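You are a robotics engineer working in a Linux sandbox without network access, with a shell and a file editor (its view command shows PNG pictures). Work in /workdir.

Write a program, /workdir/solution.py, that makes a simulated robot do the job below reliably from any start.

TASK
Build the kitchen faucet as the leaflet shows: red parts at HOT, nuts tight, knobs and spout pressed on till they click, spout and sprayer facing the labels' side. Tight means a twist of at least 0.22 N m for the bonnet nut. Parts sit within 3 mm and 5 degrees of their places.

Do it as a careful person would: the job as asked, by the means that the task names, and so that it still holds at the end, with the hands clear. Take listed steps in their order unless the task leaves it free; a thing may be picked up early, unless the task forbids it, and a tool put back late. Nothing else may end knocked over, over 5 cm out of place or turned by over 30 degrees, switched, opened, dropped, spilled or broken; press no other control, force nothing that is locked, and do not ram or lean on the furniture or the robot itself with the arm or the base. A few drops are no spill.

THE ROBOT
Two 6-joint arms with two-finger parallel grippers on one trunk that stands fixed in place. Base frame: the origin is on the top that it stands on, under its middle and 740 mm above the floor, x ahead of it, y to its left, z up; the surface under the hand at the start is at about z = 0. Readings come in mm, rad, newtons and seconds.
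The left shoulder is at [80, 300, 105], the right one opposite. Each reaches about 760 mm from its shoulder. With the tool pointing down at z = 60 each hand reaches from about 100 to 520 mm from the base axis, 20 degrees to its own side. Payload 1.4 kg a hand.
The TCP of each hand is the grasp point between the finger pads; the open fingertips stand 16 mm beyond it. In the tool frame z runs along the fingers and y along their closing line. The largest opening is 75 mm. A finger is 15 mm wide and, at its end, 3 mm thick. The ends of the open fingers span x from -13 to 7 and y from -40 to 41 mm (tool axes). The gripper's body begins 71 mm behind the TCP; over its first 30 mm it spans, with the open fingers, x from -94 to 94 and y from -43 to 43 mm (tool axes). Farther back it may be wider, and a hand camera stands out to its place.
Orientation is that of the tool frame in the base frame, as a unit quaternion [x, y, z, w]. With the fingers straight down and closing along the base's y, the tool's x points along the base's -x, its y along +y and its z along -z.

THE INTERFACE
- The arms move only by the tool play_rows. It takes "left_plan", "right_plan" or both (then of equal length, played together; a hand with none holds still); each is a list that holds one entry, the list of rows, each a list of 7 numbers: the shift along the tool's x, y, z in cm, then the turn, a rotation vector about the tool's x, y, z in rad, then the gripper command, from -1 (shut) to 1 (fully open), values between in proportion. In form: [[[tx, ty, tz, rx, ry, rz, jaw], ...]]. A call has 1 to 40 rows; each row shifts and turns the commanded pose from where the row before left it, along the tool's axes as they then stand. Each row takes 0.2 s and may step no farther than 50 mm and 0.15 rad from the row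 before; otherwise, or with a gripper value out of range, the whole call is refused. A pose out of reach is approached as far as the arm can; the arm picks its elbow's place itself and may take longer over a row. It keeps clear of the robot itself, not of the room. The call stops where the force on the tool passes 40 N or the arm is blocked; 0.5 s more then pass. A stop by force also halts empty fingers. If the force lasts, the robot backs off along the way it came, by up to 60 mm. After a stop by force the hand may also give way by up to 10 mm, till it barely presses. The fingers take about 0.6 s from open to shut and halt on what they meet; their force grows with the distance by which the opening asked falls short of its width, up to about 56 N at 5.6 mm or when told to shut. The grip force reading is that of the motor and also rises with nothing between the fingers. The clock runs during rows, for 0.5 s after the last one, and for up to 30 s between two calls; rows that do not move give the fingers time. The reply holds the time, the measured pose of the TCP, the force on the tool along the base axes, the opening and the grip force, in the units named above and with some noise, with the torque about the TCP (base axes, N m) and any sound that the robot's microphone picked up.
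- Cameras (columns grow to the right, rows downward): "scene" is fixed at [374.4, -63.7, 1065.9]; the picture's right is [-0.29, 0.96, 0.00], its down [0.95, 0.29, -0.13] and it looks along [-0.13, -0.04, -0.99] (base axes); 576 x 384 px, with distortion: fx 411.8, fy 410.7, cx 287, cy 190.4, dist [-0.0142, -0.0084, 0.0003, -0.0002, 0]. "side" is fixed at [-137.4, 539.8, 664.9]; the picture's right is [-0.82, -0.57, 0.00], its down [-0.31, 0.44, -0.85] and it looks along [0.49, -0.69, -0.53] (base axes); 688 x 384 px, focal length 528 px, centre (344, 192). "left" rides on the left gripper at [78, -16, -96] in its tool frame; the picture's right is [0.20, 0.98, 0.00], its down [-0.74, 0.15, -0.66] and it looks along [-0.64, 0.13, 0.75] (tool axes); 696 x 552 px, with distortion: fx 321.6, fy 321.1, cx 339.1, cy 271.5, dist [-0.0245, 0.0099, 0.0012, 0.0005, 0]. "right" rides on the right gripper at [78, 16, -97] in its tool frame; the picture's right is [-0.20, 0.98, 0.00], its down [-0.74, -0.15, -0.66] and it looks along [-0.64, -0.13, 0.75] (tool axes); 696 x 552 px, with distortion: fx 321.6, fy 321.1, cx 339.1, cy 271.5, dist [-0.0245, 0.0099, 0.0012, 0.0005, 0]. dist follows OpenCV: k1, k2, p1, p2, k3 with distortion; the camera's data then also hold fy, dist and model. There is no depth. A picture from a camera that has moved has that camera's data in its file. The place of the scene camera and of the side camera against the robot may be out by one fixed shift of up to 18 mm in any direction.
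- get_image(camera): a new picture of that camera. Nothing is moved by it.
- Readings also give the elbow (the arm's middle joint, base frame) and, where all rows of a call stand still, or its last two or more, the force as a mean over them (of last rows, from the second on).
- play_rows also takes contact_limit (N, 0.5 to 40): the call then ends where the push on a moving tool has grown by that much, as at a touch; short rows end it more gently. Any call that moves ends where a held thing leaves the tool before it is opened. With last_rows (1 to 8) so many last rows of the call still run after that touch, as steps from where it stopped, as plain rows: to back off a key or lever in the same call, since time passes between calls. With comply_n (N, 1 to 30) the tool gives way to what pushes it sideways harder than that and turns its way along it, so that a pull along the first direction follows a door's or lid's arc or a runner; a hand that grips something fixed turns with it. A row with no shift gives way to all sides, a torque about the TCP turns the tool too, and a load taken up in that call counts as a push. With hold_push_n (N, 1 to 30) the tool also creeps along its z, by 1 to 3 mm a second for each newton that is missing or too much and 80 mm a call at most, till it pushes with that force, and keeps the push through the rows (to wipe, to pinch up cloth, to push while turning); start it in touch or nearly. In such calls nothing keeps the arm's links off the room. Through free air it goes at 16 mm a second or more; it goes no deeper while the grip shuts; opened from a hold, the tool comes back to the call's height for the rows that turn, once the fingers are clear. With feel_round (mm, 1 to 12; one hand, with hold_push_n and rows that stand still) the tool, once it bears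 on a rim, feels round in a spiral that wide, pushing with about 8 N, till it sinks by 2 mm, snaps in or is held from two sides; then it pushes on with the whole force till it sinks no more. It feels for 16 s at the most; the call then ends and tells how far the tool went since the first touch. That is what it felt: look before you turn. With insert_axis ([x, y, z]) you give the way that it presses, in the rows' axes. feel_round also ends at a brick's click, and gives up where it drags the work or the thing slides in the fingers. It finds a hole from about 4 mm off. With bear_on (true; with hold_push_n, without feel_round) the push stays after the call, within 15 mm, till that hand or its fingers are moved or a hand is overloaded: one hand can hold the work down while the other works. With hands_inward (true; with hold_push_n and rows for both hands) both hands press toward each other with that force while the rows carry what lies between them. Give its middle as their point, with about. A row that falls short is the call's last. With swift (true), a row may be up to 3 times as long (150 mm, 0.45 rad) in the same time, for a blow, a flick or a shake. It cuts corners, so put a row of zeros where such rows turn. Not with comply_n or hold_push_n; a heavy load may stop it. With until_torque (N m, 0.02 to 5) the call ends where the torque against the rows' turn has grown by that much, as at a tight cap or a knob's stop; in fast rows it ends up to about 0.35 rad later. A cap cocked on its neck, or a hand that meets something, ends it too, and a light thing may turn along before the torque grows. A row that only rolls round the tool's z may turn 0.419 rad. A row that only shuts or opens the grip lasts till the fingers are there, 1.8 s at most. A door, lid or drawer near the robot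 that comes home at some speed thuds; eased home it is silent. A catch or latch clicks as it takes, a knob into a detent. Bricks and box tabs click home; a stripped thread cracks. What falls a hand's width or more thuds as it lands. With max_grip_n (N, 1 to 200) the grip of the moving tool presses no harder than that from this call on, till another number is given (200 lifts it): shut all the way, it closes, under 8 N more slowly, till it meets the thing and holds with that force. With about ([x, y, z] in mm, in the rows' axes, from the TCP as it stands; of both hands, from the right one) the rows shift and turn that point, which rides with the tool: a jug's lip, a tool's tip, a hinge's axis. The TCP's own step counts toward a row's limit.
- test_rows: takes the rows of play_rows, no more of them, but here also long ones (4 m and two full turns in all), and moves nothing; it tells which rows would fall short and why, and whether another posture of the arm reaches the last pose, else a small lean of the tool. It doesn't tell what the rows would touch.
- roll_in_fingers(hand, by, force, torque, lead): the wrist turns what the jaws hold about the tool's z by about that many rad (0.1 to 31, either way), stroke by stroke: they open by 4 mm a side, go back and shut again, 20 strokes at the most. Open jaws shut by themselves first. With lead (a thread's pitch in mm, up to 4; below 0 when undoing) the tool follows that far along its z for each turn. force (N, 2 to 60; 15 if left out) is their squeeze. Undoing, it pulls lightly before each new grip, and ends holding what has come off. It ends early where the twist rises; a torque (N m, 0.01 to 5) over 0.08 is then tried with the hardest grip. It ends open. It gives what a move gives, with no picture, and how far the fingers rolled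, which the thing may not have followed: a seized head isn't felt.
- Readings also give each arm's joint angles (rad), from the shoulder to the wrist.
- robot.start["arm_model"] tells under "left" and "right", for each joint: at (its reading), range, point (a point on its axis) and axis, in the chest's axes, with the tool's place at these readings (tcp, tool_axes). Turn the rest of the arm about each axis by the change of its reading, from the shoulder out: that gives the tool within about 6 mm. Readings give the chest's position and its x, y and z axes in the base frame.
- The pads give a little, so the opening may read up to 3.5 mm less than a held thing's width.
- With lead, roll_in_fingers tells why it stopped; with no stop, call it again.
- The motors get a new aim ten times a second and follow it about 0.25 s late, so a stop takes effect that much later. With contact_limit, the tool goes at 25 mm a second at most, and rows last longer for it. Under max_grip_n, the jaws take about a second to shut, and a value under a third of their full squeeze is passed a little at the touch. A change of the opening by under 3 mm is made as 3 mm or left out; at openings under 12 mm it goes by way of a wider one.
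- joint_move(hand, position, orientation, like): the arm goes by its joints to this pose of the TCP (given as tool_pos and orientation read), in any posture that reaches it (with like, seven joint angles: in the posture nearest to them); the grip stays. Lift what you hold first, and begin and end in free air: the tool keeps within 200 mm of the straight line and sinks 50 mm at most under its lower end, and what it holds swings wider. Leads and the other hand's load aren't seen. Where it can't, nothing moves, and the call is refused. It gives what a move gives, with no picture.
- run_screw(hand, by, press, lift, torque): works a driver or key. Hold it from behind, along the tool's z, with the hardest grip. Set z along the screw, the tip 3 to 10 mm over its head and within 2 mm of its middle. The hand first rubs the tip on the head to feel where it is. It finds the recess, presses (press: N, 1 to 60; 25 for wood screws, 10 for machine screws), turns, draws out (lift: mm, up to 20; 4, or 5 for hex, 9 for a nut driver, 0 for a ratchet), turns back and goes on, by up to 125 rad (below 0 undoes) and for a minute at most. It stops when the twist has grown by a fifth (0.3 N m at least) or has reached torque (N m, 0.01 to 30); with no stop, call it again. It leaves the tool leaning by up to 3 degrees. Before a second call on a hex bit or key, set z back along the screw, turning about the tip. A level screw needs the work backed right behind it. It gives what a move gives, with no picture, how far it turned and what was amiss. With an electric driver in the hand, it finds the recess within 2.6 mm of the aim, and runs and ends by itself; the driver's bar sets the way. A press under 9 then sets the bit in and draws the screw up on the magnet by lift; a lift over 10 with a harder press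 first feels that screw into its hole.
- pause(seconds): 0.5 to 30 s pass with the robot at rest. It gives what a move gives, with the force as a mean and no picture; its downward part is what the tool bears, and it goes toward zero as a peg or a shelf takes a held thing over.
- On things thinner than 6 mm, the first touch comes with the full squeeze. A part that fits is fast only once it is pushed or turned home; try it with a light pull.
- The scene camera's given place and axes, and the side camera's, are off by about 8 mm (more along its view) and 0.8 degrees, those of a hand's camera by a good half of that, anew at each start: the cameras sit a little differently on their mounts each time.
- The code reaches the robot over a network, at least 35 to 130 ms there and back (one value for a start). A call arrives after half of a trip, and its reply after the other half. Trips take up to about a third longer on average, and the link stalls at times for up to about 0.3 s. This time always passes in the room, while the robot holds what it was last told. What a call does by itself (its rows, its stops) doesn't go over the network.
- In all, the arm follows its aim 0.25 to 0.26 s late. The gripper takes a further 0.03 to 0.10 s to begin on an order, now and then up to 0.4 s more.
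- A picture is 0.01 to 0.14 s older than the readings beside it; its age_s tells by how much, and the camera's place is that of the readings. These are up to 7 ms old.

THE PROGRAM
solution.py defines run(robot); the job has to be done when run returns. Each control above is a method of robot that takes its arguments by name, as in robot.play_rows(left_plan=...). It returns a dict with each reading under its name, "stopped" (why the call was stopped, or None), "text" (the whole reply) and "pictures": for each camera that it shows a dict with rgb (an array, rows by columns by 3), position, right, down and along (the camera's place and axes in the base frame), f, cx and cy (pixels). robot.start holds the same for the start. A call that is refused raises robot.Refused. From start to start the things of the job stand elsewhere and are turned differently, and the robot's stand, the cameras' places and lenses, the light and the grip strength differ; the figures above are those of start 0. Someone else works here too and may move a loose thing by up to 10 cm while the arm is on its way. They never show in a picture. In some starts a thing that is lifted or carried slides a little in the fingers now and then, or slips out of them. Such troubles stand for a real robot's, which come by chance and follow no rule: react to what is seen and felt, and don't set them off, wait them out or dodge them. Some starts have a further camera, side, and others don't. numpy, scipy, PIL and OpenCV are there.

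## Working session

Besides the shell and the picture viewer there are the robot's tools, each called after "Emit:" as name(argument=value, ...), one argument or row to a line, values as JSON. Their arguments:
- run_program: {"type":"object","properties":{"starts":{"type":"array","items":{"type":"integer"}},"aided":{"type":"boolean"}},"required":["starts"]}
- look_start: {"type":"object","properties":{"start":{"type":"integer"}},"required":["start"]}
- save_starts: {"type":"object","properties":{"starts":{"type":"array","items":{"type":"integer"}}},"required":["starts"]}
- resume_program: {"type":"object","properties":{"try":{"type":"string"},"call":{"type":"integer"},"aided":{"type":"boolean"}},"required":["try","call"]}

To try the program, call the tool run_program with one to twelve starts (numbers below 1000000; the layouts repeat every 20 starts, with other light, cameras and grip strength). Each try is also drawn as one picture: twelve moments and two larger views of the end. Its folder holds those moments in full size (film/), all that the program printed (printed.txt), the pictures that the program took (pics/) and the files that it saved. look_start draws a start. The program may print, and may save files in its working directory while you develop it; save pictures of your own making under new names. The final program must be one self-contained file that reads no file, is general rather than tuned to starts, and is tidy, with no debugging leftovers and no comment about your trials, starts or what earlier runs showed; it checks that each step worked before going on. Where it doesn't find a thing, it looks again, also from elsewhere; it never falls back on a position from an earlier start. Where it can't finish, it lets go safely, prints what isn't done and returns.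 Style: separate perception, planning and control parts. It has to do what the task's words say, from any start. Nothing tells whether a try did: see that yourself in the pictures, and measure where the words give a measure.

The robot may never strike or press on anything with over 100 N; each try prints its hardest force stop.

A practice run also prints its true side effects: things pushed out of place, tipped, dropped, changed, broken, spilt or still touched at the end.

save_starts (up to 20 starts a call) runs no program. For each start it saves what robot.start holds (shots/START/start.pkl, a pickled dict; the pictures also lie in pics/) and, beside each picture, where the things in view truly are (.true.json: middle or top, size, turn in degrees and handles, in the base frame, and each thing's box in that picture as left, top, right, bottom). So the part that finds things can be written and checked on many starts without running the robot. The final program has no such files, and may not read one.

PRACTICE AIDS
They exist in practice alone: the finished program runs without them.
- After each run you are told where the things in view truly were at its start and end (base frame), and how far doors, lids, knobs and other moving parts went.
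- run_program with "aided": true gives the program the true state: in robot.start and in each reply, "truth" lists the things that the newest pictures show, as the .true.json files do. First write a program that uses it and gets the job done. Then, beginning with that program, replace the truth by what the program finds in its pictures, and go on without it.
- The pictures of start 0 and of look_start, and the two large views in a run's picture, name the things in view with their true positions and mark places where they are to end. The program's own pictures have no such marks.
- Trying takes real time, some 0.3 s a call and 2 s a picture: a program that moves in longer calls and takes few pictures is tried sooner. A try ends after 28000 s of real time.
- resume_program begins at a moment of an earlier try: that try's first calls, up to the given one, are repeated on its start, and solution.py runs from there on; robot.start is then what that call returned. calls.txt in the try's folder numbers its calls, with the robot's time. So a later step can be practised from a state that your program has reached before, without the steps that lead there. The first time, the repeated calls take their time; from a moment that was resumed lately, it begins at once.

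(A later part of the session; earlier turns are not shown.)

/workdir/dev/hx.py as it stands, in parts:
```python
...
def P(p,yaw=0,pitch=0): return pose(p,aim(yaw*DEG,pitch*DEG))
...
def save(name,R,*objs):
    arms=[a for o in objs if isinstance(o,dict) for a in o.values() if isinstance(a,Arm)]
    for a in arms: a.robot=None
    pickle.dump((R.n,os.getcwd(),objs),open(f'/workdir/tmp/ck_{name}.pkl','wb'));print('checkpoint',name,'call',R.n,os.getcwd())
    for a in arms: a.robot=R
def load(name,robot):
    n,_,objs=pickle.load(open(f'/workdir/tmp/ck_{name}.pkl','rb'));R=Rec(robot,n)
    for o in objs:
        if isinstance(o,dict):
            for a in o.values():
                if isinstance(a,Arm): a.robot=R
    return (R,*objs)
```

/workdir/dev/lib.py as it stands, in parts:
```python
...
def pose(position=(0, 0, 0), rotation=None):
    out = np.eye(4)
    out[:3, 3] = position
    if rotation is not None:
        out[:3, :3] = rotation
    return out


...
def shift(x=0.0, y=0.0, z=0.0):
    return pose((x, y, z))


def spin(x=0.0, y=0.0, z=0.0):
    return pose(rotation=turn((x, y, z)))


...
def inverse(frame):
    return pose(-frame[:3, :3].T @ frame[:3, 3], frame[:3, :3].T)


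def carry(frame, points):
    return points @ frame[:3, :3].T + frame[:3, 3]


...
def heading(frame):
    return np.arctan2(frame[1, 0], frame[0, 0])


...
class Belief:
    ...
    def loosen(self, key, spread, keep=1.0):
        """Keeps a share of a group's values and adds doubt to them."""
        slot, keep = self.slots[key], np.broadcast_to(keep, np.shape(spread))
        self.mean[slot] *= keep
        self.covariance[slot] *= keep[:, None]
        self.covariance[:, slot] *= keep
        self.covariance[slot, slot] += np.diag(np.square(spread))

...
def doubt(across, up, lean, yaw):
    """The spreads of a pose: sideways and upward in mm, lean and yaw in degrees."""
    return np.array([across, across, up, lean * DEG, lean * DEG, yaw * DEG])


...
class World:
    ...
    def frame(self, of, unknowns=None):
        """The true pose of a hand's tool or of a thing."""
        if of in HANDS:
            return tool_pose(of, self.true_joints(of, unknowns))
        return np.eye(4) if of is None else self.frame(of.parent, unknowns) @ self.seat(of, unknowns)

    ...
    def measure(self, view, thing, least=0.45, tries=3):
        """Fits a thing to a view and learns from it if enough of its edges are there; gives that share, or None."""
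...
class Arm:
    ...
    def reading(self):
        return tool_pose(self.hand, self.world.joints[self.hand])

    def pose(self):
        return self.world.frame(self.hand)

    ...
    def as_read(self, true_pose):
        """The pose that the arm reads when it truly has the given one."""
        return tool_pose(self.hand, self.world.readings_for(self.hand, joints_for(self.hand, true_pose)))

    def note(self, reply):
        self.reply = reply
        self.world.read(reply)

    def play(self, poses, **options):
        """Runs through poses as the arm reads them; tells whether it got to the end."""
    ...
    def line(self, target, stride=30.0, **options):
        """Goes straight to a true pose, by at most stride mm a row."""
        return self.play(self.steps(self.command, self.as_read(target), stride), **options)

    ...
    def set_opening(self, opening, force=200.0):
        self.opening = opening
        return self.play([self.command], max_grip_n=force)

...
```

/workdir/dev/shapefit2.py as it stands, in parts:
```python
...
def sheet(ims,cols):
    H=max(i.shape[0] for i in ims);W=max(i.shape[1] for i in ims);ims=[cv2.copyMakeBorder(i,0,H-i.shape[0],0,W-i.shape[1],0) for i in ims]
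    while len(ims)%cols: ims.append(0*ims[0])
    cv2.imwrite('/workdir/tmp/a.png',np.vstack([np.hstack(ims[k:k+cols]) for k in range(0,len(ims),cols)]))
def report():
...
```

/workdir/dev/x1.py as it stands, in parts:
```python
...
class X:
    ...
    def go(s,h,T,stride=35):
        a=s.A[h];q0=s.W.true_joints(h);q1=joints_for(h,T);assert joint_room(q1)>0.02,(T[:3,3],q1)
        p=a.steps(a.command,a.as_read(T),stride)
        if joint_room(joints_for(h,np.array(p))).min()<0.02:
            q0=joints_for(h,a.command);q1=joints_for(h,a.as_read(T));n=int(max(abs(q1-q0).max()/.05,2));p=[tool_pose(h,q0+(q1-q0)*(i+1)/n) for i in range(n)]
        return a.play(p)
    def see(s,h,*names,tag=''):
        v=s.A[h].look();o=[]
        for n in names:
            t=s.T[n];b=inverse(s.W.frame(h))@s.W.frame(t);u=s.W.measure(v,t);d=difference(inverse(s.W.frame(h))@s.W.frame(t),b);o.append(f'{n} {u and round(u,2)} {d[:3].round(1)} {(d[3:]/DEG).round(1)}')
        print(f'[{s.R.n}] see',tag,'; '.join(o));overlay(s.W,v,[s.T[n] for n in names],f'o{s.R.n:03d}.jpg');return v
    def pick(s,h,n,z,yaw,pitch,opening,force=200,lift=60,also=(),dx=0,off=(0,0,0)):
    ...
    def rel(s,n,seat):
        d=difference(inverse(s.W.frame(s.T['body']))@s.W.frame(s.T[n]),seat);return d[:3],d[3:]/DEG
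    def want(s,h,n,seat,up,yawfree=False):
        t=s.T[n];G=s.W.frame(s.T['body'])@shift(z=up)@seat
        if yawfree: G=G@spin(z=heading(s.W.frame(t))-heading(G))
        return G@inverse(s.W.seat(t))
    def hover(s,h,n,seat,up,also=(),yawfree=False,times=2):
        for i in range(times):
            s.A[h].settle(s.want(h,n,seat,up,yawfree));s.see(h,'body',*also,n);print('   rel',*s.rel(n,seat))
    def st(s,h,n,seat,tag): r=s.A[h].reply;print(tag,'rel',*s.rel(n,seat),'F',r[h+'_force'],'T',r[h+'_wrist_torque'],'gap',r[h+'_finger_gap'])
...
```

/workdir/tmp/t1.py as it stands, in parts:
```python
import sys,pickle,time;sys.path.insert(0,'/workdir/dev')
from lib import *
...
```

Emit:
resume_program(
  try="011_start0",
  call=50,
)

```text
start 0: the program ran to its end; ended at 125 s after 30 calls; force stops 0; side effects: none; picture: runs/012_start0/film.png
truly, at the start (base frame, mm): deck plate middle [219.0, -155.0, 13.0], turned 130.0 degrees; red cartridge middle [63.0, -55.0, 27.0], turned 13.0 degrees; blue cartridge middle [349.0, 22.0, 27.0], turned -97.0 degrees; spout ring middle [233.0, -355.0, 8.0], turned -36.0 degrees; side sprayer middle [457.0, -458.0, 60.0], turned 77.0 degrees; bonnet nut middle [249.0, 62.0, 6.0], turned -86.0 degrees; red knob middle [441.0, -144.0, 19.0], turned -178.0 degrees; bonnet nut middle [363.0, 127.0, 6.0], turned -76.0 degrees; blue knob middle [452.0, 14.0, 19.0], turned 61.0 degrees; spout middle [352.0, -420.0, 101.0], turned 162.0 degrees; panel cover middle [345.0, 245.0, 30.0], turned -180.0 degrees; cover rest middle [345.0, 245.0, 9.0], turned -90.0 degrees; faucet leaflet middle [615.0, -228.0, 133.0], turned -91.0 degrees; parts holder middle [281.0, -461.0, 15.0], turned -108.0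 degrees; panel leaflet middle [614.0, 520.0, 133.0], turned -90.0 degrees
truly, at the end (base frame, mm): deck plate middle [376.0, -196.0, 58.0], turned 90.0 degrees; red cartridge middle [63.0, -55.0, 27.0], turned 13.0 degrees; blue cartridge middle [375.0, -297.0, 80.0], turned -89.0 degrees; spout ring middle [233.0, -355.0, 8.0], turned -36.0 degrees; side sprayer middle [457.0, -458.0, 60.0], turned 77.0 degrees; bonnet nut middle [249.0, 62.0, 6.0], turned -86.0 degrees; red knob middle [441.0, -144.0, 19.0], turned -178.0 degrees; bonnet nut middle [363.0, 127.0, 6.0], turned -76.0 degrees; blue knob middle [452.0, 14.0, 19.0], turned 61.0 degrees; spout middle [352.0, -420.0, 101.0], turned 162.0 degrees; panel cover middle [345.0, 245.0, 30.0], turned -180.0 degrees; cover rest middle [345.0, 245.0, 9.0], turned -90.0 degrees; parts holder middle [281.0, -461.0, 15.0], turned -108.0 degrees; faucet leaflet middle [615.0, -228.0, 133.0], turned -91.0 degrees; panel leaflet middle [614.0, 520.0, 133.0], turned -90.0 degrees
[52] see  body 0.66 [-0.8  0.8 -0.1] [-0.1 -0.1 -0.1]; plate 0.68 [-0.1 -1.3 -1.1] [ 0.3 -0.3 -0.1]
(array([ 0.74, -1.06,  1.07]), array([-0.05, -0.46,  0.06]))
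[54] see  bc 0.81 [ 0.5  2.  -0.1] [-0.2  0.  -0.6]
[56] see  bc 0.79 [-0.4  2.1 -0. ] [-0.2 -0.  -0.5]
[58] see  bc 0.78 [ 0.1 -0.6 -0.2] [-0.  -0.  -0.2]
at [-1.57  0.96 -2.5 ]
gap 18.3 27.1
[62] see  bc 0.85 [-0.9  1.5 -0.6] [-0.2 -1.1  0.1]
[64] see  bc 0.81 [ 0.   0.  -0.2] [ 0.  -0.2 -0.1]; body 0.65 [ 0.4 -0.5 -0.1] [0.  0.  0.1]; plate 0.81 [ 0.1 -0.   0.1] [-0. -0.  0.]
[69] see  body 0.7 [-0.4  0.   0.1] [ 0. -0.  0.]; plate 0.76 [-0.1 -0.2  0.4] [ 0. -0. -0.]; bc 0.84 [ 0.1  0.  -0.1] [-0.  0.  0.]
   rel [-0.62 -0.95 34.88] [ 0.    0.24 -0.03]
[71] see  body 0.7 [ 0.   0.2 -0.1] [-0.  0.  0.]; plate 0.77 [-0.  -0.   0.1] [0. 0. 0.]; bc 0.84 [ 0.   0.  -0.1] [ 0. -0.  0.]
   rel [ 0.62  0.37 36.56] [-0.06 -0.07 -0.1 ]
checkpoint cart call 71 /workdir/runs/012_start0
10 rel [ 1.06  0.22 12.51] [-0.   -0.28 -0.14] F [1.5, 0.8, 0.7] T [0.0, 0.03, 0.01] gap 18.3
[73] see  body 0.71 [0.2 0.  0.2] [-0.   0.1  0.1]; plate 0.8 [ 0.  -0.   0.1] [ 0.  0. -0.]; bc 0.8 [ 0.  0. -0.] [-0. -0. -0.]
10 rel [ 1.31  0.29 12.55] [-0.   -0.37 -0.03] F [1.5, 0.8, 0.7] T [0.0, 0.03, 0.01] gap 18.3
-5 rel [1.21 0.22 1.37] [ 0.03 -0.52 -0.06] F [-0.7, 0.5, 4.3] T [0.05, 0.04, 0.0] gap 18.3
[75] see  body 0.72 [ 0.1 -0.1  0. ] [0. 0. 0.]; plate 0.81 [ 0. -0.  0.] [ 0.  0. -0.]; bc 0.83 [ 0.  0. -0.] [0.  0.  0.1]
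-5 rel [1.56 0.25 1.5 ] [ 0.04 -0.61 -0.09] F [-0.7, 0.5, 4.3] T [0.05, 0.04, 0.0] gap 18.3
  [76] >> the right tool went since the first touch: [0.2, -0.1, 0.0]
felt rel [1.34 0.   1.01] [ 0.61 -0.16 -0.07] F [-3.3, 0.7, 7.6] T [-0.07, 0.02, 0.0] gap 18.3
[77] see  body 0.72 [ 0.5 -0.9  0.5] [0.1 0.1 0.1]; plate 0.82 [ 0.  -0.   0.1] [ 0.  0. -0.]; bc 0.78 [ 0.  0. -0.] [0.  0.  0.1]
felt rel [1.51 0.65 1.46] [ 0.75 -0.28 -0.05] F [-3.3, 0.7, 7.6] T [-0.07, 0.02, 0.0] gap 18.3
[80] see  body 0.71 [-0.4  0.2 -0.1] [ 0. -0. -0.]; plate 0.79 [-0. -0.  0.] [ 0. -0. -0.]; bc 0.85 [0.9 0.3 1.4] [ 0.2 -0.3 -0. ]
end rel [ 0.98  0.56 -0.15] [ 0.8  -0.58 -0.06] F [-1.3, 0.4, -0.8] T [0.01, 0.03, 0.0] gap 30.2
checkpoint cart_done call 80 /workdir/runs/012_start0
```

```bash
cd /workdir && cat > dev/crop.py <<'E'
import sys,cv2,numpy as np
# crop.py cols scale x0 y0 x1 y1 files -> tmp/a.png
cols,sc=int(sys.argv[1]),float(sys.argv[2]);b=[int(a) for a in sys.argv[3:7]];ims=[]
for f in sys.argv[7:]:
    i=cv2.resize(cv2.imread(f)[b[1]:b[3],b[0]:b[2]],None,fx=sc,fy=sc,interpolation=cv2.INTER_AREA if sc<1 else cv2.INTER_CUBIC);cv2.putText(i,f.split('/')[-1],(4,14),0,0.5,(0,255,255),1);ims.append(i)
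while len(ims)%cols: ims.append(np.zeros_like(ims[0]))
cv2.imwrite('/workdir/tmp/a.png',np.vstack([np.hstack(ims[k:k+cols]) for k in range(0,len(ims),cols)]))
E
cd runs/012_start0; python3 ../../dev/crop.py 3 1 500 400 920 840 o062.jpg o071.jpg o073.jpg o075.jpg o077.jpg o080.jpg
```

```text
(no output)
```

View /workdir/tmp/a.png

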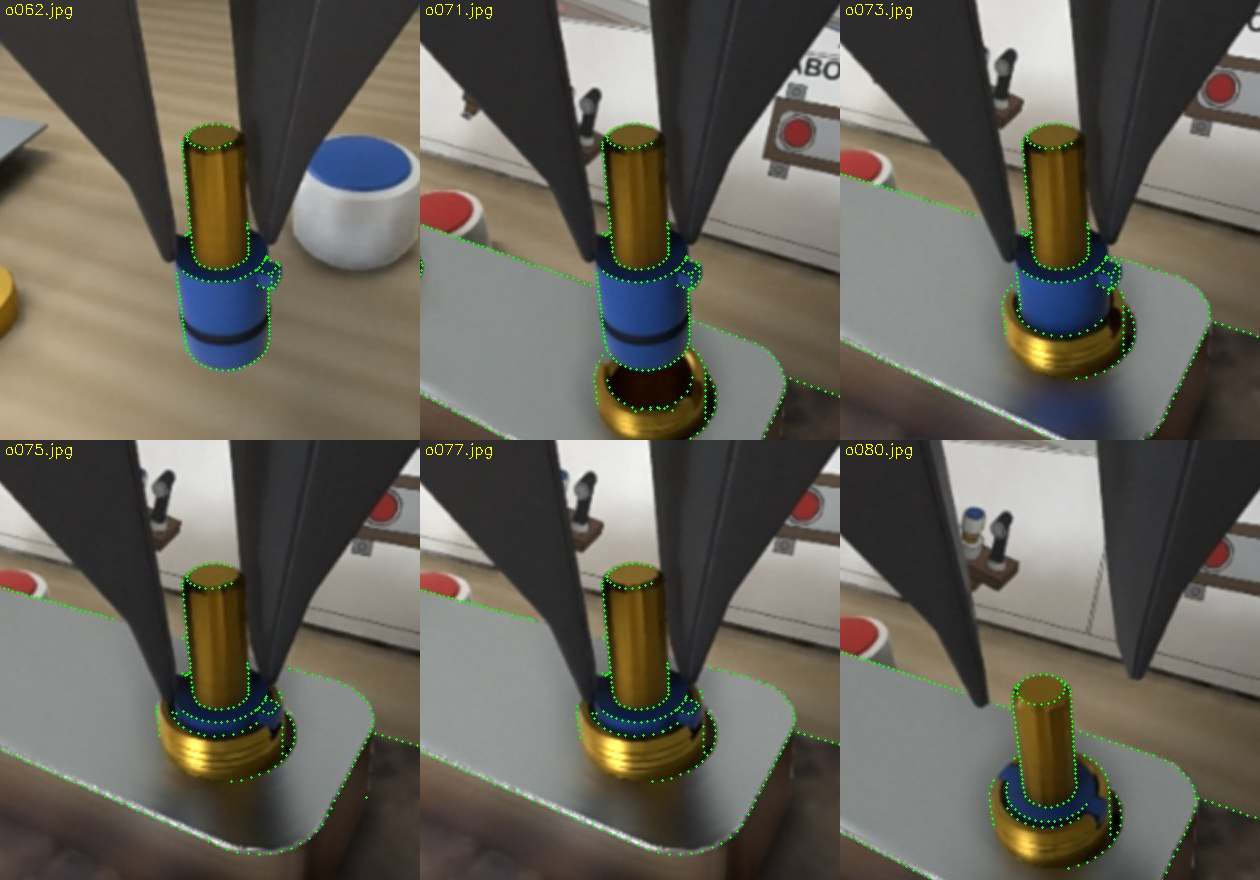

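```bash
cd /workdir && cat > solution.py <<'E'
import sys; sys.path.insert(0,'/workdir/dev')
from x1 import *
def run(robot):
    R,W,A,T=load('cart_done',robot);x=X(R,W,A,T);r='right';a=A[r]
    x.go(r,P([340,-280,165],35,20));x.go(r,P([260,-120,150],50,10));x.go(r,P([230,20,100],60,5));x.see(r,'n1')
    x.pick(r,'n1',19,lambda:60,0,60,force=30,lift=50)
    x.see(r,'n1');x.go(r,P([240,-60,140],50,3));x.go(r,P([300,-250,150],20,0));x.see(r,'n1','body','plate','bc')
    seat=shift(y=-101.6,z=69)
    x.go(r,x.want(r,'n1',seat,55,True));x.hover(r,'n1',seat,47,also=['plate','bc'],yawfree=True)
    save('nut',x.R,W,x.A,T)
    def look(t): x.st(r,'n1',seat,t);x.see(r,'body','plate','bc','n1');x.st(r,'n1',seat,t)
    a.line(x.want(r,'n1',seat,20,True),3,contact_limit=5);look('20')
    a.line(x.want(r,'n1',seat,0,True),3,contact_limit=4);look('touch')
    save('nut_on',x.R,W,x.A,T)
    for i in range(3):
        a.note(R.roll_in_fingers(hand=r,by=6.3,force=15,torque=0.3,lead=1.5));a.command=a.reading();a.opening=a.gap();print(a.reply['text'][-700:]if i==0 else '')
        x.st(r,'n1',seat,'rolled');W.put(T['n1'],inverse(W.frame(T['body']))@W.frame(T['n1']) if i==0 else W.seat(T['n1']),doubt(1,3,2,2),T['body']);look('rolled')
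        print([t for t in R.truth if 'nut' in t['name']] if R.truth else '')
E
```

```text
(no output)
```

Emit:
resume_program(
  try="012_start0",
  call=80,
  aided=true,
)

```text
start 0: the program ran to its end; ended at 309 s after 32 calls; force stops 0; side effects: none; picture: runs/013_start0/film.png
truly, at the start (base frame, mm): deck plate middle [219.0, -155.0, 13.0], turned 130.0 degrees; red cartridge middle [63.0, -55.0, 27.0], turned 13.0 degrees; blue cartridge middle [349.0, 22.0, 27.0], turned -97.0 degrees; spout ring middle [233.0, -355.0, 8.0], turned -36.0 degrees; side sprayer middle [457.0, -458.0, 60.0], turned 77.0 degrees; bonnet nut middle [249.0, 62.0, 6.0], turned -86.0 degrees; red knob middle [441.0, -144.0, 19.0], turned -178.0 degrees; bonnet nut middle [363.0, 127.0, 6.0], turned -76.0 degrees; blue knob middle [452.0, 14.0, 19.0], turned 61.0 degrees; spout middle [352.0, -420.0, 101.0], turned 162.0 degrees; panel cover middle [345.0, 245.0, 30.0], turned -180.0 degrees; cover rest middle [345.0, 245.0, 9.0], turned -90.0 degrees; faucet leaflet middle [615.0, -228.0, 133.0], turned -91.0 degrees; parts holder middle [281.0, -461.0, 15.0], turned -108.0 degrees; panel leaflet middle [614.0, 520.0, 133.0], turned -90.0 degrees
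truly, at the end (base frame, mm): deck plate middle [376.0, -194.0, 58.0], turned 90.0 degrees; red cartridge middle [63.0, -55.0, 27.0], turned 13.0 degrees; blue cartridge middle [375.0, -296.0, 80.0], turned -90.0 degrees; spout ring middle [233.0, -355.0, 8.0], turned -36.0 degrees; side sprayer middle [457.0, -458.0, 60.0], turned 77.0 degrees; bonnet nut middle [375.0, -297.0, 78.0], turned -53.0 degrees; red knob middle [441.0, -144.0, 19.0], turned -178.0 degrees; bonnet nut middle [363.0, 127.0, 6.0], turned -76.0 degrees; blue knob middle [452.0, 14.0, 19.0], turned 61.0 degrees; spout middle [304.0, -417.0, 100.0], turned -151.0 degrees; panel cover middle [345.0, 245.0, 30.0], turned -180.0 degrees; cover rest middle [345.0, 245.0, 9.0], turned -90.0 degrees; parts holder middle [281.0, -456.0, 15.0], turned -105.0 degrees; faucet leaflet middle [615.0, -228.0, 133.0], turned -91.0 degrees; panel leaflet middle [614.0, 520.0, 133.0], turned -90.0 degrees
1]
chest axes: [[1.0, 0.0, 0.0], [0.0, 1.0, 0.0], [0.0, 0.0, 1.0]]
fingers rolled: 6.301
strokes: 4
rolled rel [-4.02 -1.19  5.41] [  0.8   -0.95 -40.29] F [-0.4, -0.2, -0.5] T [0.0, -0.01, 0.04] gap 75.0
rolled rel [-4.02 -1.19  5.41] [  0.8   -0.95 -40.29] F [-0.4, -0.2, -0.5] T [0.0, -0.01, 0.04] gap 75.0
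[108] see  body 0.74 [ 0.3 -0.4  0.1] [-0.   0.1  0.1]; plate 0.86 [ 0.  -0.  -0.1] [-0. -0.  0.]; bc 0.66 [0. 0. 0.] [ 0.   0.1 -0. ]; n1 0.8 [-3.  -0.  -1.1] [-0.5  2.5 -0. ]
rolled rel [-1.23 -0.22  6.57] [ -0.42   1.36 -40.28] F [-0.4, -0.2, -0.5] T [0.0, -0.01, 0.04] gap 75.0
[{'name': 'bonnet nut', 'centre': [375.0, -297.0, 81.0], 'size': [35.0, 35.0, 12.0], 'yaw': -114.0, 'tilt': 0, 'foot_top_z': [75.0, 87.0]}, {'name': 'bonnet nut', 'centre': [363.0, 127.0, 6.0], 'size': [35.0, 35.0, 12.0], 'yaw': -76.0, 'tilt': 0, 'foot_top_z': [0.0, 12.0]}]
  [109] >> fingers rolled: 6.301 | strokes: 4

rolled rel [-1.23 -0.22  6.57] [ -0.42   1.36 -40.28] F [-1.7, -0.3, -0.8] T [0.0, -0.04, 0.01] gap 51.7
rolled rel [-1.23 -0.22  6.57] [ -0.42   1.36 -40.28] F [-1.7, -0.3, -0.8] T [0.0, -0.04, 0.01] gap 51.7
[110] see  body 0.74 [ 0.4 -0.   0.1] [-0.   0.1  0. ]; plate 0.73 [-0.   0.  -0.1] [-0. -0.  0.]; bc 0.74 [ 0.  0. -0.] [ 0.   0.1 -0. ]; n1 0.87 [-0.5 -0.2  2.5] [ 0.3 -0.2 -0. ]
rolled rel [-0.64 -0.22  4.14] [ -0.51   1.   -40.28] F [-1.7, -0.3, -0.8] T [0.0, -0.04, 0.01] gap 51.7
[{'name': 'bonnet nut', 'centre': [375.0, -297.0, 79.0], 'size': [35.0, 35.0, 12.0], 'yaw': -113.0, 'tilt': 0, 'foot_top_z': [73.0, 85.0]}, {'name': 'bonnet nut', 'centre': [363.0, 127.0, 6.0], 'size': [35.0, 35.0, 12.0], 'yaw': -76.0, 'tilt': 0, 'foot_top_z': [0.0, 12.0]}]
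  [111] >> fingers rolled: 5.236 | strokes: 5

rolled rel [-0.64 -0.22  4.14] [ -0.51   1.   -40.28] F [1.4, -0.5, 1.3] T [-0.01, -0.01, 0.01] gap 75.0
rolled rel [-0.64 -0.22  4.14] [ -0.51   1.   -40.28] F [1.4, -0.5, 1.3] T [-0.01, -0.01, 0.01] gap 75.0
[112] see  body 0.8 [-0.2 -0.6  0.4] [ 0.1 -0.  -0. ]; plate 0.69 [ 0.  -0.1 -0. ] [-0. -0. -0.]; bc 0.57 [ 0.  -0.  -0.3] [-0.3  0.1 -0. ]; n1 0.8 [0.2 0.2 2.2] [-0.6  0.   0. ]
rolled rel [-0.29 -0.11  1.94] [ -0.34   0.39 -40.28] F [1.4, -0.5, 1.3] T [-0.01, -0.01, 0.01] gap 75.0
[{'name': 'bonnet nut', 'centre': [375.0, -297.0, 78.0], 'size': [35.0, 35.0, 12.0], 'yaw': -53.0, 'tilt': 0, 'foot_top_z': [72.0, 84.0]}, {'name': 'bonnet nut', 'centre': [363.0, 127.0, 6.0], 'size': [35.0, 35.0, 12.0], 'yaw': -76.0, 'tilt': 0, 'foot_top_z': [0.0, 12.0]}]
```

```bash
cd /workdir/runs/013_start0; cut -c1-250 printed.txt | head -60; tail -12 calls.txt | cut -c1-200; ls; python3 ../../dev/crop.py 3 1 450 400 900 840 o100.jpg o104.jpg o106.jpg o108.jpg o110.jpg o112.jpg
```

```text
[84] see  n1 0.89 [-0.1  3.2 -0.2] [-0.  -0.  -0.1]
[86] see  n1 0.85 [ 0.4  0.4 -0.7] [ 0.  -0.1 -0. ]
[88] see  n1 0.81 [ 0.  -1.4 -0.9] [ 0.  -0.1  0.1]
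at [4.81 1.   1.09]
gap 34.0 27.4
[92] see  n1 0.8 [ 0.6 -2.8 -0.8] [-0.5 -0.2  0. ]
[95] see  n1 0.77 [ 0.1 -0.  -0.1] [ 0.1  0.2 -0. ]; body 0.75 [ 1.  -0.6 -0.1] [0.  0.1 0. ]; plate 0.84 [ 0.   0.  -0.1] [-0. -0. -0.]; bc 0.66 [-0.1  0.   0.1] [ 0.   0.1 -0. ]
[100] see  body 0.68 [ 0.4 -0.  -0. ] [ 0.   0.1 -0. ]; plate 0.84 [ 0. -0. -0.] [0. 0. 0.]; bc 0.73 [ 0.1  0.  -0. ] [-0.   0.1 -0. ]; n1 0.82 [ 0.1 -0.  -0.1] [ 0.1  0.1 -0. ]
   rel [ 0.43  0.56 45.1 ] [ -0.34   0.31 -40.55]
[102] see  body 0.68 [ 0.  -0.3 -0.1] [ 0.1 -0.  -0. ]; plate 0.84 [ 0. -0. -0.] [0. 0. 0.]; bc 0.66 [0. 0. 0.] [-0.  0. -0.]; n1 0.82 [ 0.1  0.  -0.1] [ 0.   0.1 -0. ]
   rel [ 0.22 -0.35 46.74] [  0.04   0.14 -40.44]
checkpoint nut call 102 /workdir/runs/013_start0
20 rel [ 0.28  0.01 21.12] [  0.08   0.13 -40.45] F [1.0, 0.2, 0.6] T [-0.02, 0.04, -0.01] gap 34.0
[104] see  body 0.69 [-0.1  0.3  0.1] [-0.  -0.  -0.1]; plate 0.85 [-0. -0. -0.] [-0. -0.  0.]; bc 0.54 [ 0. -0.  0.] [ 0.  0. -0.]; n1 0.96 [ 0.  0. -0.] [-0.  0. -0.]
20 rel [ 0.47 -0.35 21.11] [  0.01   0.14 -40.49] F [1.0, 0.2, 0.6] T [-0.02, 0.04, -0.01] gap 34.0
  [105] >> stopped in row 7 (right hand): the force on the tool changed by as much as was asked; the commanded pose now lies on the row's line, as far along as the tool got
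touch rel [0.33 0.64 7.35] [  0.21  -0.06 -40.43] F [0.8, -0.3, 0.5] T [-0.07, 0.03, 0.02] gap 34.0
[106] see  body 0.7 [ 0.3  0.4 -0. ] [ 0.   0.  -0.1]; plate 0.88 [-0. -0.  0.] [ 0. -0. -0.]; bc 0.61 [0.  0.  0.1] [ 0.1  0.1 -0. ]; n1 0.24 [0. 0. 0.] [0. 0. 0.]
touch rel [0.75 0.21 7.17] [  0.25  -0.1  -40.54] F [0.8, -0.3, 0.5] T [-0.07, 0.03, 0.02] gap 34.0
checkpoint nut_on call 106 /workdir/runs/013_start0
  [107] >> fingers rolled: 6.301 | strokes: 4
ean force: [-0.25, -0.05, -0.07]
left_wrist_torque: [0.02, 0.01, -0.01]
left_finger_gap: 75.0
left_finger_force: 0.1
left_joint angles: [-0.122, -0.175, 0.0, 1.777, 1.25, 1.531, -0.096]
left_elbow: [34.0, 296.9, 365.1]
right_tool_pos: [372.9, -296.8, 91.3]
right_orientation: [-0.156, 0.988, 0.004, 0.006]
right_force: [-0.4, -0.2, -0.5]
right_mean force: [-0.67, 0.01, -0.43]
right_wrist_torque: [0.0, -0.01, 0.04]
right_finger_gap: 75.0
right_finger_force: 0.1
right_joint angles: [0.044, 0.312, 0.0, 1.593, 1.223, 1.562, -0.272]
right_elbow: [161.0, -296.0, 355.8]
chest position: [-0.1, -0.0, 105.1]
chest axes: [[1.0, 0.0, 0.0], [0.0, 1.0, 0.0], [0.0, 0.0, 1.0]]
fingers rolled: 6.301
strokes: 4
rolled rel [-4.02 -1.19  5.41] [  0.8   -0.95 -40.29] F [-0.4, -0.2, -0.5] T [0.0, -0.01, 0.04] gap 75.0
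rolled rel [-4.02 -1.19  5.41] [  0.8   -0.95 -40.29] F [-0.4, -0.2, -0.5] T [0.0, -0.01, 0.04] gap 75.0
[108] see  body 0.74 [ 0.3 -0.4  0.1] [-0.   0.1  0.1]; plate 0.86 [ 0.  -0.  -0.1] [-0. -0.  0.]; bc 0.66 [0. 0. 0.] [ 0.   0.1 -0. ]; n1 0.8 [-3.  -0.  -1.1] [-0.5  2.5 -0. ]
rolled rel [-1.23 -0.22  6.57] [ -0.42   1.36 -40.28] F [-0.4, -0.2, -0.5] T [0.0, -0.01, 0.04] gap 75.0
[{'name': 'bonnet nut', 'centre': [375.0, -297.0, 81.0], 'size': [35.0, 35.0, 12.0], 'yaw': -114.0, 'tilt': 0, 'foot_top_z': [75.0, 87.0]}, {'name': 'bonnet nut', 'centre': [363.0, 127.0, 6.0], 'size': [35.0, 35.0, 12.0], 'yaw': -76.0, 'tilt': 0, 'fo
  [109] >> fingers rolled: 6.301 | strokes: 4

rolled rel [-1.23 -0.22  6.57] [ -0.42   1.36 -40.28] F [-1.7, -0.3, -0.8] T [0.0, -0.04, 0.01] gap 51.7
rolled rel [-1.23 -0.22  6.57] [ -0.42   1.36 -40.28] F [-1.7, -0.3, -0.8] T [0.0, -0.04, 0.01] gap 51.7
[110] see  body 0.74 [ 0.4 -0.   0.1] [-0.   0.1  0. ]; plate 0.73 [-0.   0.  -0.1] [-0. -0.  0.]; bc 0.74 [ 0.  0. -0.] [ 0.   0.1 -0. ]; n1 0.87 [-0.5 -0.2  2.5] [ 0.3 -0.2 -0. ]
rolled rel [-0.64 -0.22  4.14] [ -0.51   1.   -40.28] F [-1.7, -0.3, -0.8] T [0.0, -0.04, 0.01] gap 51.7
[{'name': 'bonnet nut', 'centre': [375.0, -297.0, 79.0], 'size': [35.0, 35.0, 12.0], 'yaw': -113.0, 'tilt': 0, 'foot_top_z': [73.0, 85.0]}, {'name': 'bonnet nut', 'centre': [363.0, 127.0, 6.0], 'size': [35.0, 35.0, 12.0], 'yaw': -76.0, 'tilt': 0, 'fo
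  [111] >> fingers rolled: 5.236 | strokes: 5

rolled rel [-0.64 -0.22  4.14] [ -0.51   1.   -40.28] F [1.4, -0.5, 1.3] T [-0.01, -0.01, 0.01] gap 75.0
rolled rel [-0.64 -0.22  4.14] [ -0.51   1.   -40.28] F [1.4, -0.5, 1.3] T [-0.01, -0.01, 0.01] gap 75.0
[112] see  body 0.8 [-0.2 -0.6  0.4] [ 0.1 -0.  -0. ]; plate 0.69 [ 0.  -0.1 -0. ] [-0. -0. -0.]; bc 0.57 [ 0.  -0.  -0.3] [-0.3  0.1 -0. ]; n1 0.8 [0.2 0.2 2.2] [-0.6  0.   0. ]
rolled rel [-0.29 -0.11  1.94] [ -0.34   0.39 -40.28] F [1.4, -0.5, 1.3] T [-0.01, -0.01, 0.01] gap 75.0
[{'name': 'bonnet nut', 'centre': [375.0, -297.0, 78.0], 'size': [35.0, 35.0, 12.0], 'yaw': -53.0, 'tilt': 0, 'foot_top_z': [72.0, 84.0]}, {'name': 'bonnet nut', 'centre': [363.0, 127.0, 6.0], 'size': [35.0, 35.0, 12.0], 'yaw': -76.0, 'tilt': 0, 'foo
101 152.1 s play_rows
102 152.2 s get_image
103 155.2 s play_rows
104 155.3 s get_image
105 158.2 s play_rows
106 158.3 s get_image
107 196.1 s roll_in_fingers
108 196.2 s get_image
109 230.3 s roll_in_fingers
110 230.5 s get_image
111 308.5 s roll_in_fingers
112 308.6 s get_image
calls.txt
film
film.png
o084.jpg
o086.jpg
o088.jpg
o092.jpg
o095.jpg
o100.jpg
o102.jpg
o104.jpg
o106.jpg
o108.jpg
o110.jpg
o112.jpg
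pics
printed.txt
solution.py
```

View /workdir/tmp/a.png

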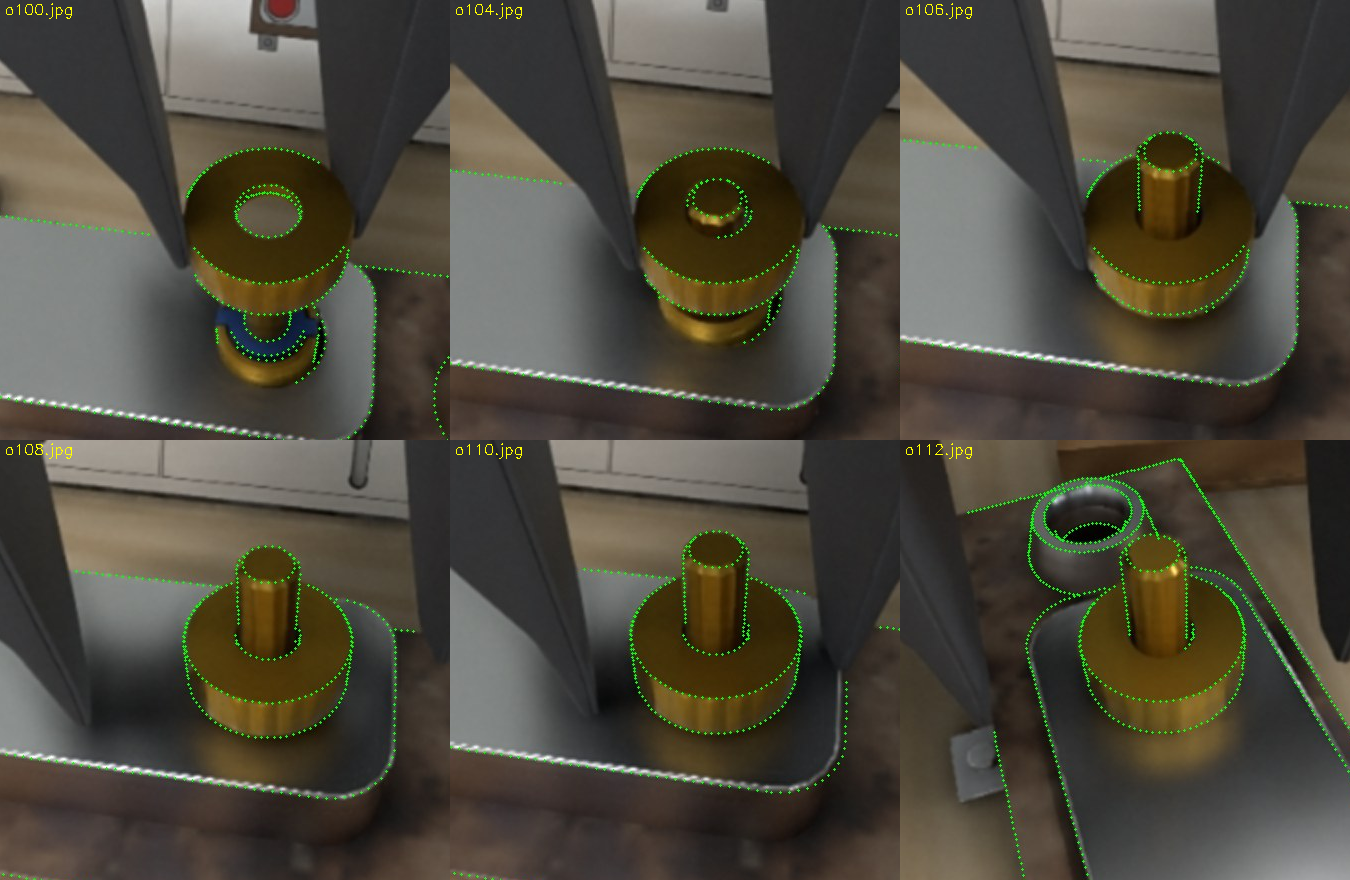

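View /workdir/runs/013_start0/film.png

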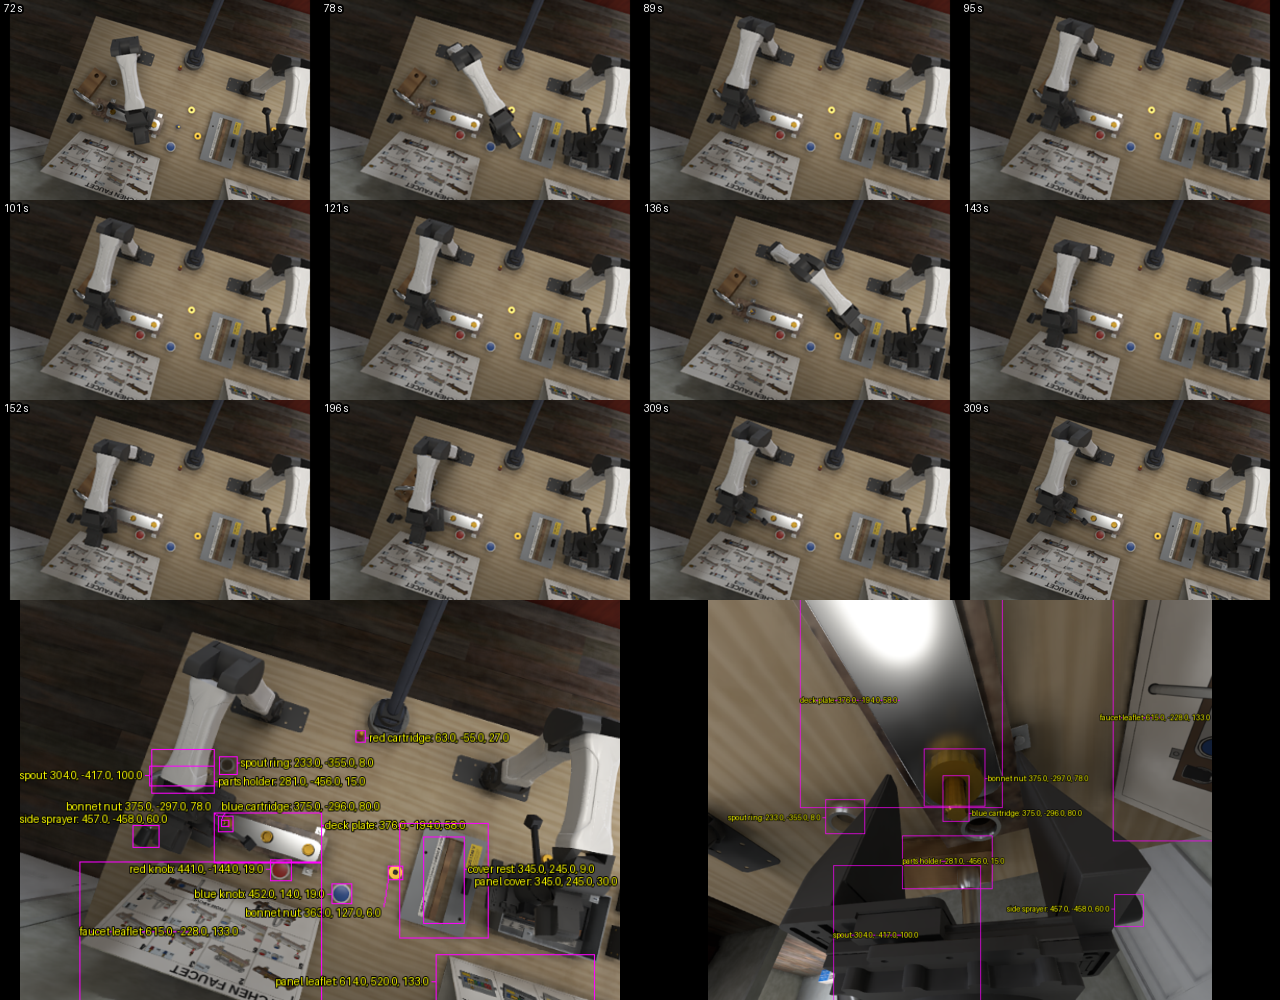

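```bash
cd /workdir && cat > solution.py <<'E'
import sys; sys.path.insert(0,'/workdir/dev')
from x1 import *
def run(robot):
    R,W,A,T=load('nut_on',robot);x=X(R,W,A,T);r='right';a=A[r]
    seat=shift(y=-101.6,z=70)
    W.put(T['n1'],shift(y=-101.6,z=76),doubt(.5,2,1,1),T['body'])
    c=carry(W.frame(T['body']),np.array([0,-101.6,89.]))
    def arc(y0,y1,step,z=0): return [a.as_read(P(c+[0,0,z],y)) for y in np.linspace(y0,y1,int(np.ceil(abs(y1-y0)/step))+1)[1:]]
    def nut(): return [(t['centre'][2],t['yaw']) for t in R.truth if 'nut' in t['name'] and t['centre'][2]>50]
    y=20;t0=time.time()
    for k in range(22):
        a.set_opening(46);a.play(arc(y,70,8));a.set_opening(0,30);g=a.gap();T0=a.reply[r+'_wrist_torque']
        ok=a.play(arc(70,-20,8),until_torque=0.15);y=heading(a.pose()@spin(y=np.pi))/DEG
        v=a.look();W.belief.loosen(T['n1'],doubt(0,.5,0,0));u=W.measure(v,T['body']),W.measure(v,T['n1'])
        print(k,ok,round(y),'gap',g,'T0',T0,'T',a.reply[r+'_wrist_torque'],'F',a.reply[r+'_force'],nut(),x.rel('n1',seat)[0],np.round(u,2),a.reply['clock'],round(time.time()-t0))
        if not ok: break
    save('nut_snug',R,W,A,T)
    for k in range(40):
        y-=2
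        if y<-25:
            a.set_opening(46);a.play(arc(y,70,8));y=70;a.set_opening(0,200)
        a.play([a.as_read(P(c,y))]*3,max_grip_n=200);a.look()
        print(round(y),round(heading(a.pose()@spin(y=np.pi))/DEG,1),a.reply[r+'_wrist_torque'],a.reply[r+'_force'],nut())
E
```

```text
(no output)
```

Emit:
resume_program(
  try="013_start0",
  call=106,
  aided=true,
)

```text
start 0: the program ran to its end; ended at 327 s after 143 calls; force stops 0; side effects: faucet nut0 is still touched; picture: runs/014_start0/film.png
truly, at the start (base frame, mm): deck plate middle [219.0, -155.0, 13.0], turned 130.0 degrees; red cartridge middle [63.0, -55.0, 27.0], turned 13.0 degrees; blue cartridge middle [349.0, 22.0, 27.0], turned -97.0 degrees; spout ring middle [233.0, -355.0, 8.0], turned -36.0 degrees; side sprayer middle [457.0, -458.0, 60.0], turned 77.0 degrees; bonnet nut middle [249.0, 62.0, 6.0], turned -86.0 degrees; red knob middle [441.0, -144.0, 19.0], turned -178.0 degrees; bonnet nut middle [363.0, 127.0, 6.0], turned -76.0 degrees; blue knob middle [452.0, 14.0, 19.0], turned 61.0 degrees; spout middle [352.0, -420.0, 101.0], turned 162.0 degrees; panel cover middle [345.0, 245.0, 30.0], turned -180.0 degrees; cover rest middle [345.0, 245.0, 9.0], turned -90.0 degrees; faucet leaflet middle [615.0, -228.0, 133.0], turned -91.0 degrees; parts holder middle [281.0, -461.0, 15.0], turned -108.0 degrees; panel leaflet middle [614.0, 520.0, 133.0], turned -90.0 degrees
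truly, at the end (base frame, mm): deck plate middle [376.0, -196.0, 58.0], turned 90.0 degrees; red cartridge middle [63.0, -55.0, 27.0], turned 13.0 degrees; blue cartridge middle [375.0, -296.0, 80.0], turned -93.0 degrees; spout ring middle [233.0, -355.0, 8.0], turned -36.0 degrees; side sprayer middle [457.0, -458.0, 60.0], turned 77.0 degrees; bonnet nut middle [375.0, -297.0, 77.0], turned -148.0 degrees; red knob middle [441.0, -144.0, 19.0], turned -178.0 degrees; bonnet nut middle [363.0, 127.0, 6.0], turned -76.0 degrees; blue knob middle [452.0, 14.0, 19.0], turned 61.0 degrees; spout middle [352.0, -420.0, 101.0], turned 162.0 degrees; panel cover middle [345.0, 245.0, 30.0], turned -180.0 degrees; cover rest middle [345.0, 245.0, 9.0], turned -90.0 degrees; parts holder middle [281.0, -461.0, 15.0], turned -108.0 degrees; faucet leaflet middle [615.0, -228.0, 133.0], turned -91.0 degrees; panel leaflet middle [614.0, 520.0, 133.0], turned -90.0 degrees
runs/014_start0
-20 -18.6 [-0.22, 0.07, 0.12] [-2.3, 0.8, -3.4] [(77.0, -120.0)]
-22 -20.4 [-0.01, -0.06, 0.13] [-0.9, 1.0, -2.1] [(77.0, -121.0)]
-24 -21.6 [-0.02, -0.12, 0.25] [-1.4, 0.3, -2.4] [(77.0, -123.0)]
70 69.5 [0.16, 0.18, 0.02] [2.4, -0.5, 1.0] [(77.0, -123.0)]
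68 69.2 [0.09, 0.15, 0.16] [0.0, -0.5, -0.4] [(77.0, -123.0)]
66 68.3 [0.1, 0.2, 0.29] [-0.1, -0.5, -0.4] [(77.0, -124.0)]
64 67.1 [0.16, 0.31, 0.28] [-1.1, -2.2, 0.0] [(77.0, -125.0)]
62 64.9 [-0.01, -0.01, 0.35] [-0.2, -1.6, 0.6] [(77.0, -127.0)]
60 63.7 [0.14, 0.07, 0.5] [-0.4, -1.6, 0.1] [(77.0, -128.0)]
58 61.8 [-0.14, -0.3, 0.61] [-3.6, -0.8, 0.1] [(77.0, -130.0)]
56 60.6 [0.17, 0.29, 0.55] [-0.5, -0.8, -0.2] [(77.0, -131.0)]
54 58.3 [-0.1, -0.15, 0.62] [-2.3, -1.4, -0.1] [(77.0, -133.0)]
52 57.1 [0.18, 0.27, 0.64] [-1.4, -0.8, 0.3] [(77.0, -134.0)]
50 55.2 [0.13, 0.26, 0.69] [-0.6, -1.5, 0.1] [(77.0, -136.0)]
48 53.8 [0.14, 0.19, 0.72] [-0.2, -1.4, 0.1] [(77.0, -137.0)]
46 51.9 [0.01, 0.04, 0.74] [-2.2, -1.4, -0.3] [(77.0, -139.0)]
44 50.2 [0.01, 0.12, 0.82] [-2.0, 0.2, 0.4] [(77.0, -140.0)]
42 48.4 [-0.05, 0.05, 0.88] [-1.9, -0.2, 0.4] [(77.0, -141.0)]
40 45.6 [0.01, 0.12, 0.74] [0.3, -0.4, 0.2] [(77.0, -142.0)]
38 43.1 [-0.08, 0.0, 0.71] [-2.0, -0.7, -0.4] [(77.0, -142.0)]
36 41.1 [0.1, 0.18, 0.65] [-1.4, -0.9, 0.0] [(77.0, -143.0)]
34 38.3 [-0.01, 0.0, 0.58] [0.4, -0.9, 0.1] [(77.0, -143.0)]
32 36.1 [0.02, 0.02, 0.51] [-1.9, -0.7, 0.3] [(77.0, -143.0)]
30 33.4 [0.11, 0.12, 0.42] [-0.9, 0.0, -0.9] [(77.0, -143.0)]
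28 30.8 [-0.01, 0.0, 0.37] [-1.6, -1.6, -0.3] [(77.0, -143.0)]
26 28.2 [0.02, 0.01, 0.29] [-2.5, -0.2, 0.7] [(77.0, -143.0)]
24 25.2 [0.12, 0.11, 0.12] [-1.3, 0.8, 0.7] [(77.0, -143.0)]
22 24.0 [0.0, 0.01, 0.22] [-0.2, -0.3, -0.7] [(77.0, -143.0)]
20 22.9 [0.03, 0.09, 0.33] [-0.9, -0.2, 0.7] [(77.0, -143.0)]
18 21.5 [-0.04, 0.11, 0.41] [-1.7, 0.6, 0.0] [(77.0, -143.0)]
16 20.4 [-0.04, 0.03, 0.55] [-1.0, 0.2, -0.7] [(77.0, -144.0)]
14 19.1 [-0.14, 0.04, 0.71] [-0.9, 0.3, -0.7] [(77.0, -144.0)]
12 17.8 [-0.04, 0.05, 0.77] [-1.4, 0.6, -0.6] [(77.0, -145.0)]
10 16.2 [-0.2, 0.05, 0.87] [-0.8, 0.4, 0.0] [(77.0, -145.0)]
8 14.8 [0.05, 0.1, 0.9] [0.3, 0.2, -0.9] [(77.0, -146.0)]
6 12.2 [-0.02, 0.09, 0.88] [-0.4, 0.0, 0.7] [(77.0, -146.0)]
4 9.7 [-0.03, 0.11, 0.75] [0.1, -0.2, -0.2] [(77.0, -147.0)]
2 7.1 [0.02, 0.02, 0.73] [-0.5, 0.0, 0.0] [(77.0, -147.0)]
0 5.1 [-0.07, 0.06, 0.63] [-1.1, -0.1, 0.3] [(77.0, -147.0)]
-2 -0.4 [0.03, 0.09, 0.17] [0.7, -0.3, 0.1] [(77.0, -148.0)]
```

```bash
cd /workdir/runs/014_start0; cut -c1-220 printed.txt | head -26
```

```text
0 True -19 gap 33.6 T0 [0.1, 0.17, -0.05] T [0.22, -0.18, 0.04] F [-0.3, -0.5, 0.3] [(82.0, 147.0)] [-0.03  0.09  5.72] [0.69 0.93] 165.9 10
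1 True -19 gap 33.6 T0 [-0.04, -0.06, -0.05] T [0.0, -0.05, 0.08] F [0.4, 0.3, 0.1] [(82.0, 58.0)] [-0.03  0.08  5.35] [0.69 0.93] 174.9 21
2 True -19 gap 33.6 T0 [-0.01, 0.03, -0.05] T [0.09, -0.09, 0.04] F [1.0, -1.1, 0.1] [(81.0, -32.0)] [-0.02  0.08  4.79] [0.7  0.92] 184.0 32
3 True -19 gap 33.6 T0 [0.02, 0.08, 0.04] T [0.05, -0.07, 0.05] F [-0.7, -0.9, 0.4] [(81.0, -122.0)] [-0.03  0.08  4.37] [0.7  0.93] 192.9 41
4 True -19 gap 33.6 T0 [0.0, 0.18, -0.01] T [0.06, -0.05, 0.07] F [-0.4, -0.3, -0.2] [(80.0, 149.0)] [-0.06  0.09  4.05] [0.69 0.93] 202.7 53
5 True -19 gap 33.8 T0 [0.03, 0.15, -0.05] T [0.12, -0.11, 0.05] F [-1.0, 0.7, -0.4] [(80.0, 59.0)] [-0.06  0.09  3.52] [0.68 0.91] 212.0 64
6 True -19 gap 33.6 T0 [0.02, 0.04, 0.03] T [0.01, 0.03, 0.1] F [3.3, -0.1, 0.5] [(80.0, -32.0)] [-0.05  0.08  3.03] [0.7  0.91] 221.1 73
7 True -19 gap 33.6 T0 [-0.07, -0.14, 0.05] T [0.1, -0.15, 0.07] F [0.0, -0.6, 0.7] [(79.0, -121.0)] [-0.05  0.07  2.72] [0.69 0.9 ] 230.0 82
8 True -19 gap 33.6 T0 [0.0, -0.08, 0.01] T [0.07, -0.07, 0.05] F [0.0, 0.0, -0.9] [(79.0, 149.0)] [-0.06  0.07  2.23] [0.7 0.9] 238.9 92
9 True -19 gap 33.8 T0 [0.09, 0.14, 0.03] T [-0.09, 0.03, 0.09] F [2.7, -0.5, -0.1] [(78.0, 59.0)] [-0.05  0.06  1.77] [0.69 0.83] 247.7 101
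10 True -19 gap 33.6 T0 [0.08, 0.16, 0.0] T [0.18, -0.09, 0.07] F [-2.2, -0.4, 1.1] [(78.0, -31.0)] [-0.05  0.06  1.42] [0.66 0.89] 256.6 111
  [165] >> stopped in row 12 (right hand): the torque grew by the amount asked; the commanded pose is now the measured one
11 False -18 gap 33.6 T0 [0.0, -0.1, 0.03] T [-0.03, 0.03, 0.04] F [-0.6, 0.7, 0.2] [(77.0, -119.0)] [-0.04  0.05  0.9 ] [0.69 0.86] 265.9 121
checkpoint nut_snug call 166 /workdir/runs/014_start0
-20 -18.6 [-0.22, 0.07, 0.12] [-2.3, 0.8, -3.4] [(77.0, -120.0)]
-22 -20.4 [-0.01, -0.06, 0.13] [-0.9, 1.0, -2.1] [(77.0, -121.0)]
-24 -21.6 [-0.02, -0.12, 0.25] [-1.4, 0.3, -2.4] [(77.0, -123.0)]
70 69.5 [0.16, 0.18, 0.02] [2.4, -0.5, 1.0] [(77.0, -123.0)]
68 69.2 [0.09, 0.15, 0.16] [0.0, -0.5, -0.4] [(77.0, -123.0)]
66 68.3 [0.1, 0.2, 0.29] [-0.1, -0.5, -0.4] [(77.0, -124.0)]
64 67.1 [0.16, 0.31, 0.28] [-1.1, -2.2, 0.0] [(77.0, -125.0)]
62 64.9 [-0.01, -0.01, 0.35] [-0.2, -1.6, 0.6] [(77.0, -127.0)]
60 63.7 [0.14, 0.07, 0.5] [-0.4, -1.6, 0.1] [(77.0, -128.0)]
58 61.8 [-0.14, -0.3, 0.61] [-3.6, -0.8, 0.1] [(77.0, -130.0)]
56 60.6 [0.17, 0.29, 0.55] [-0.5, -0.8, -0.2] [(77.0, -131.0)]
54 58.3 [-0.1, -0.15, 0.62] [-2.3, -1.4, -0.1] [(77.0, -133.0)]
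```

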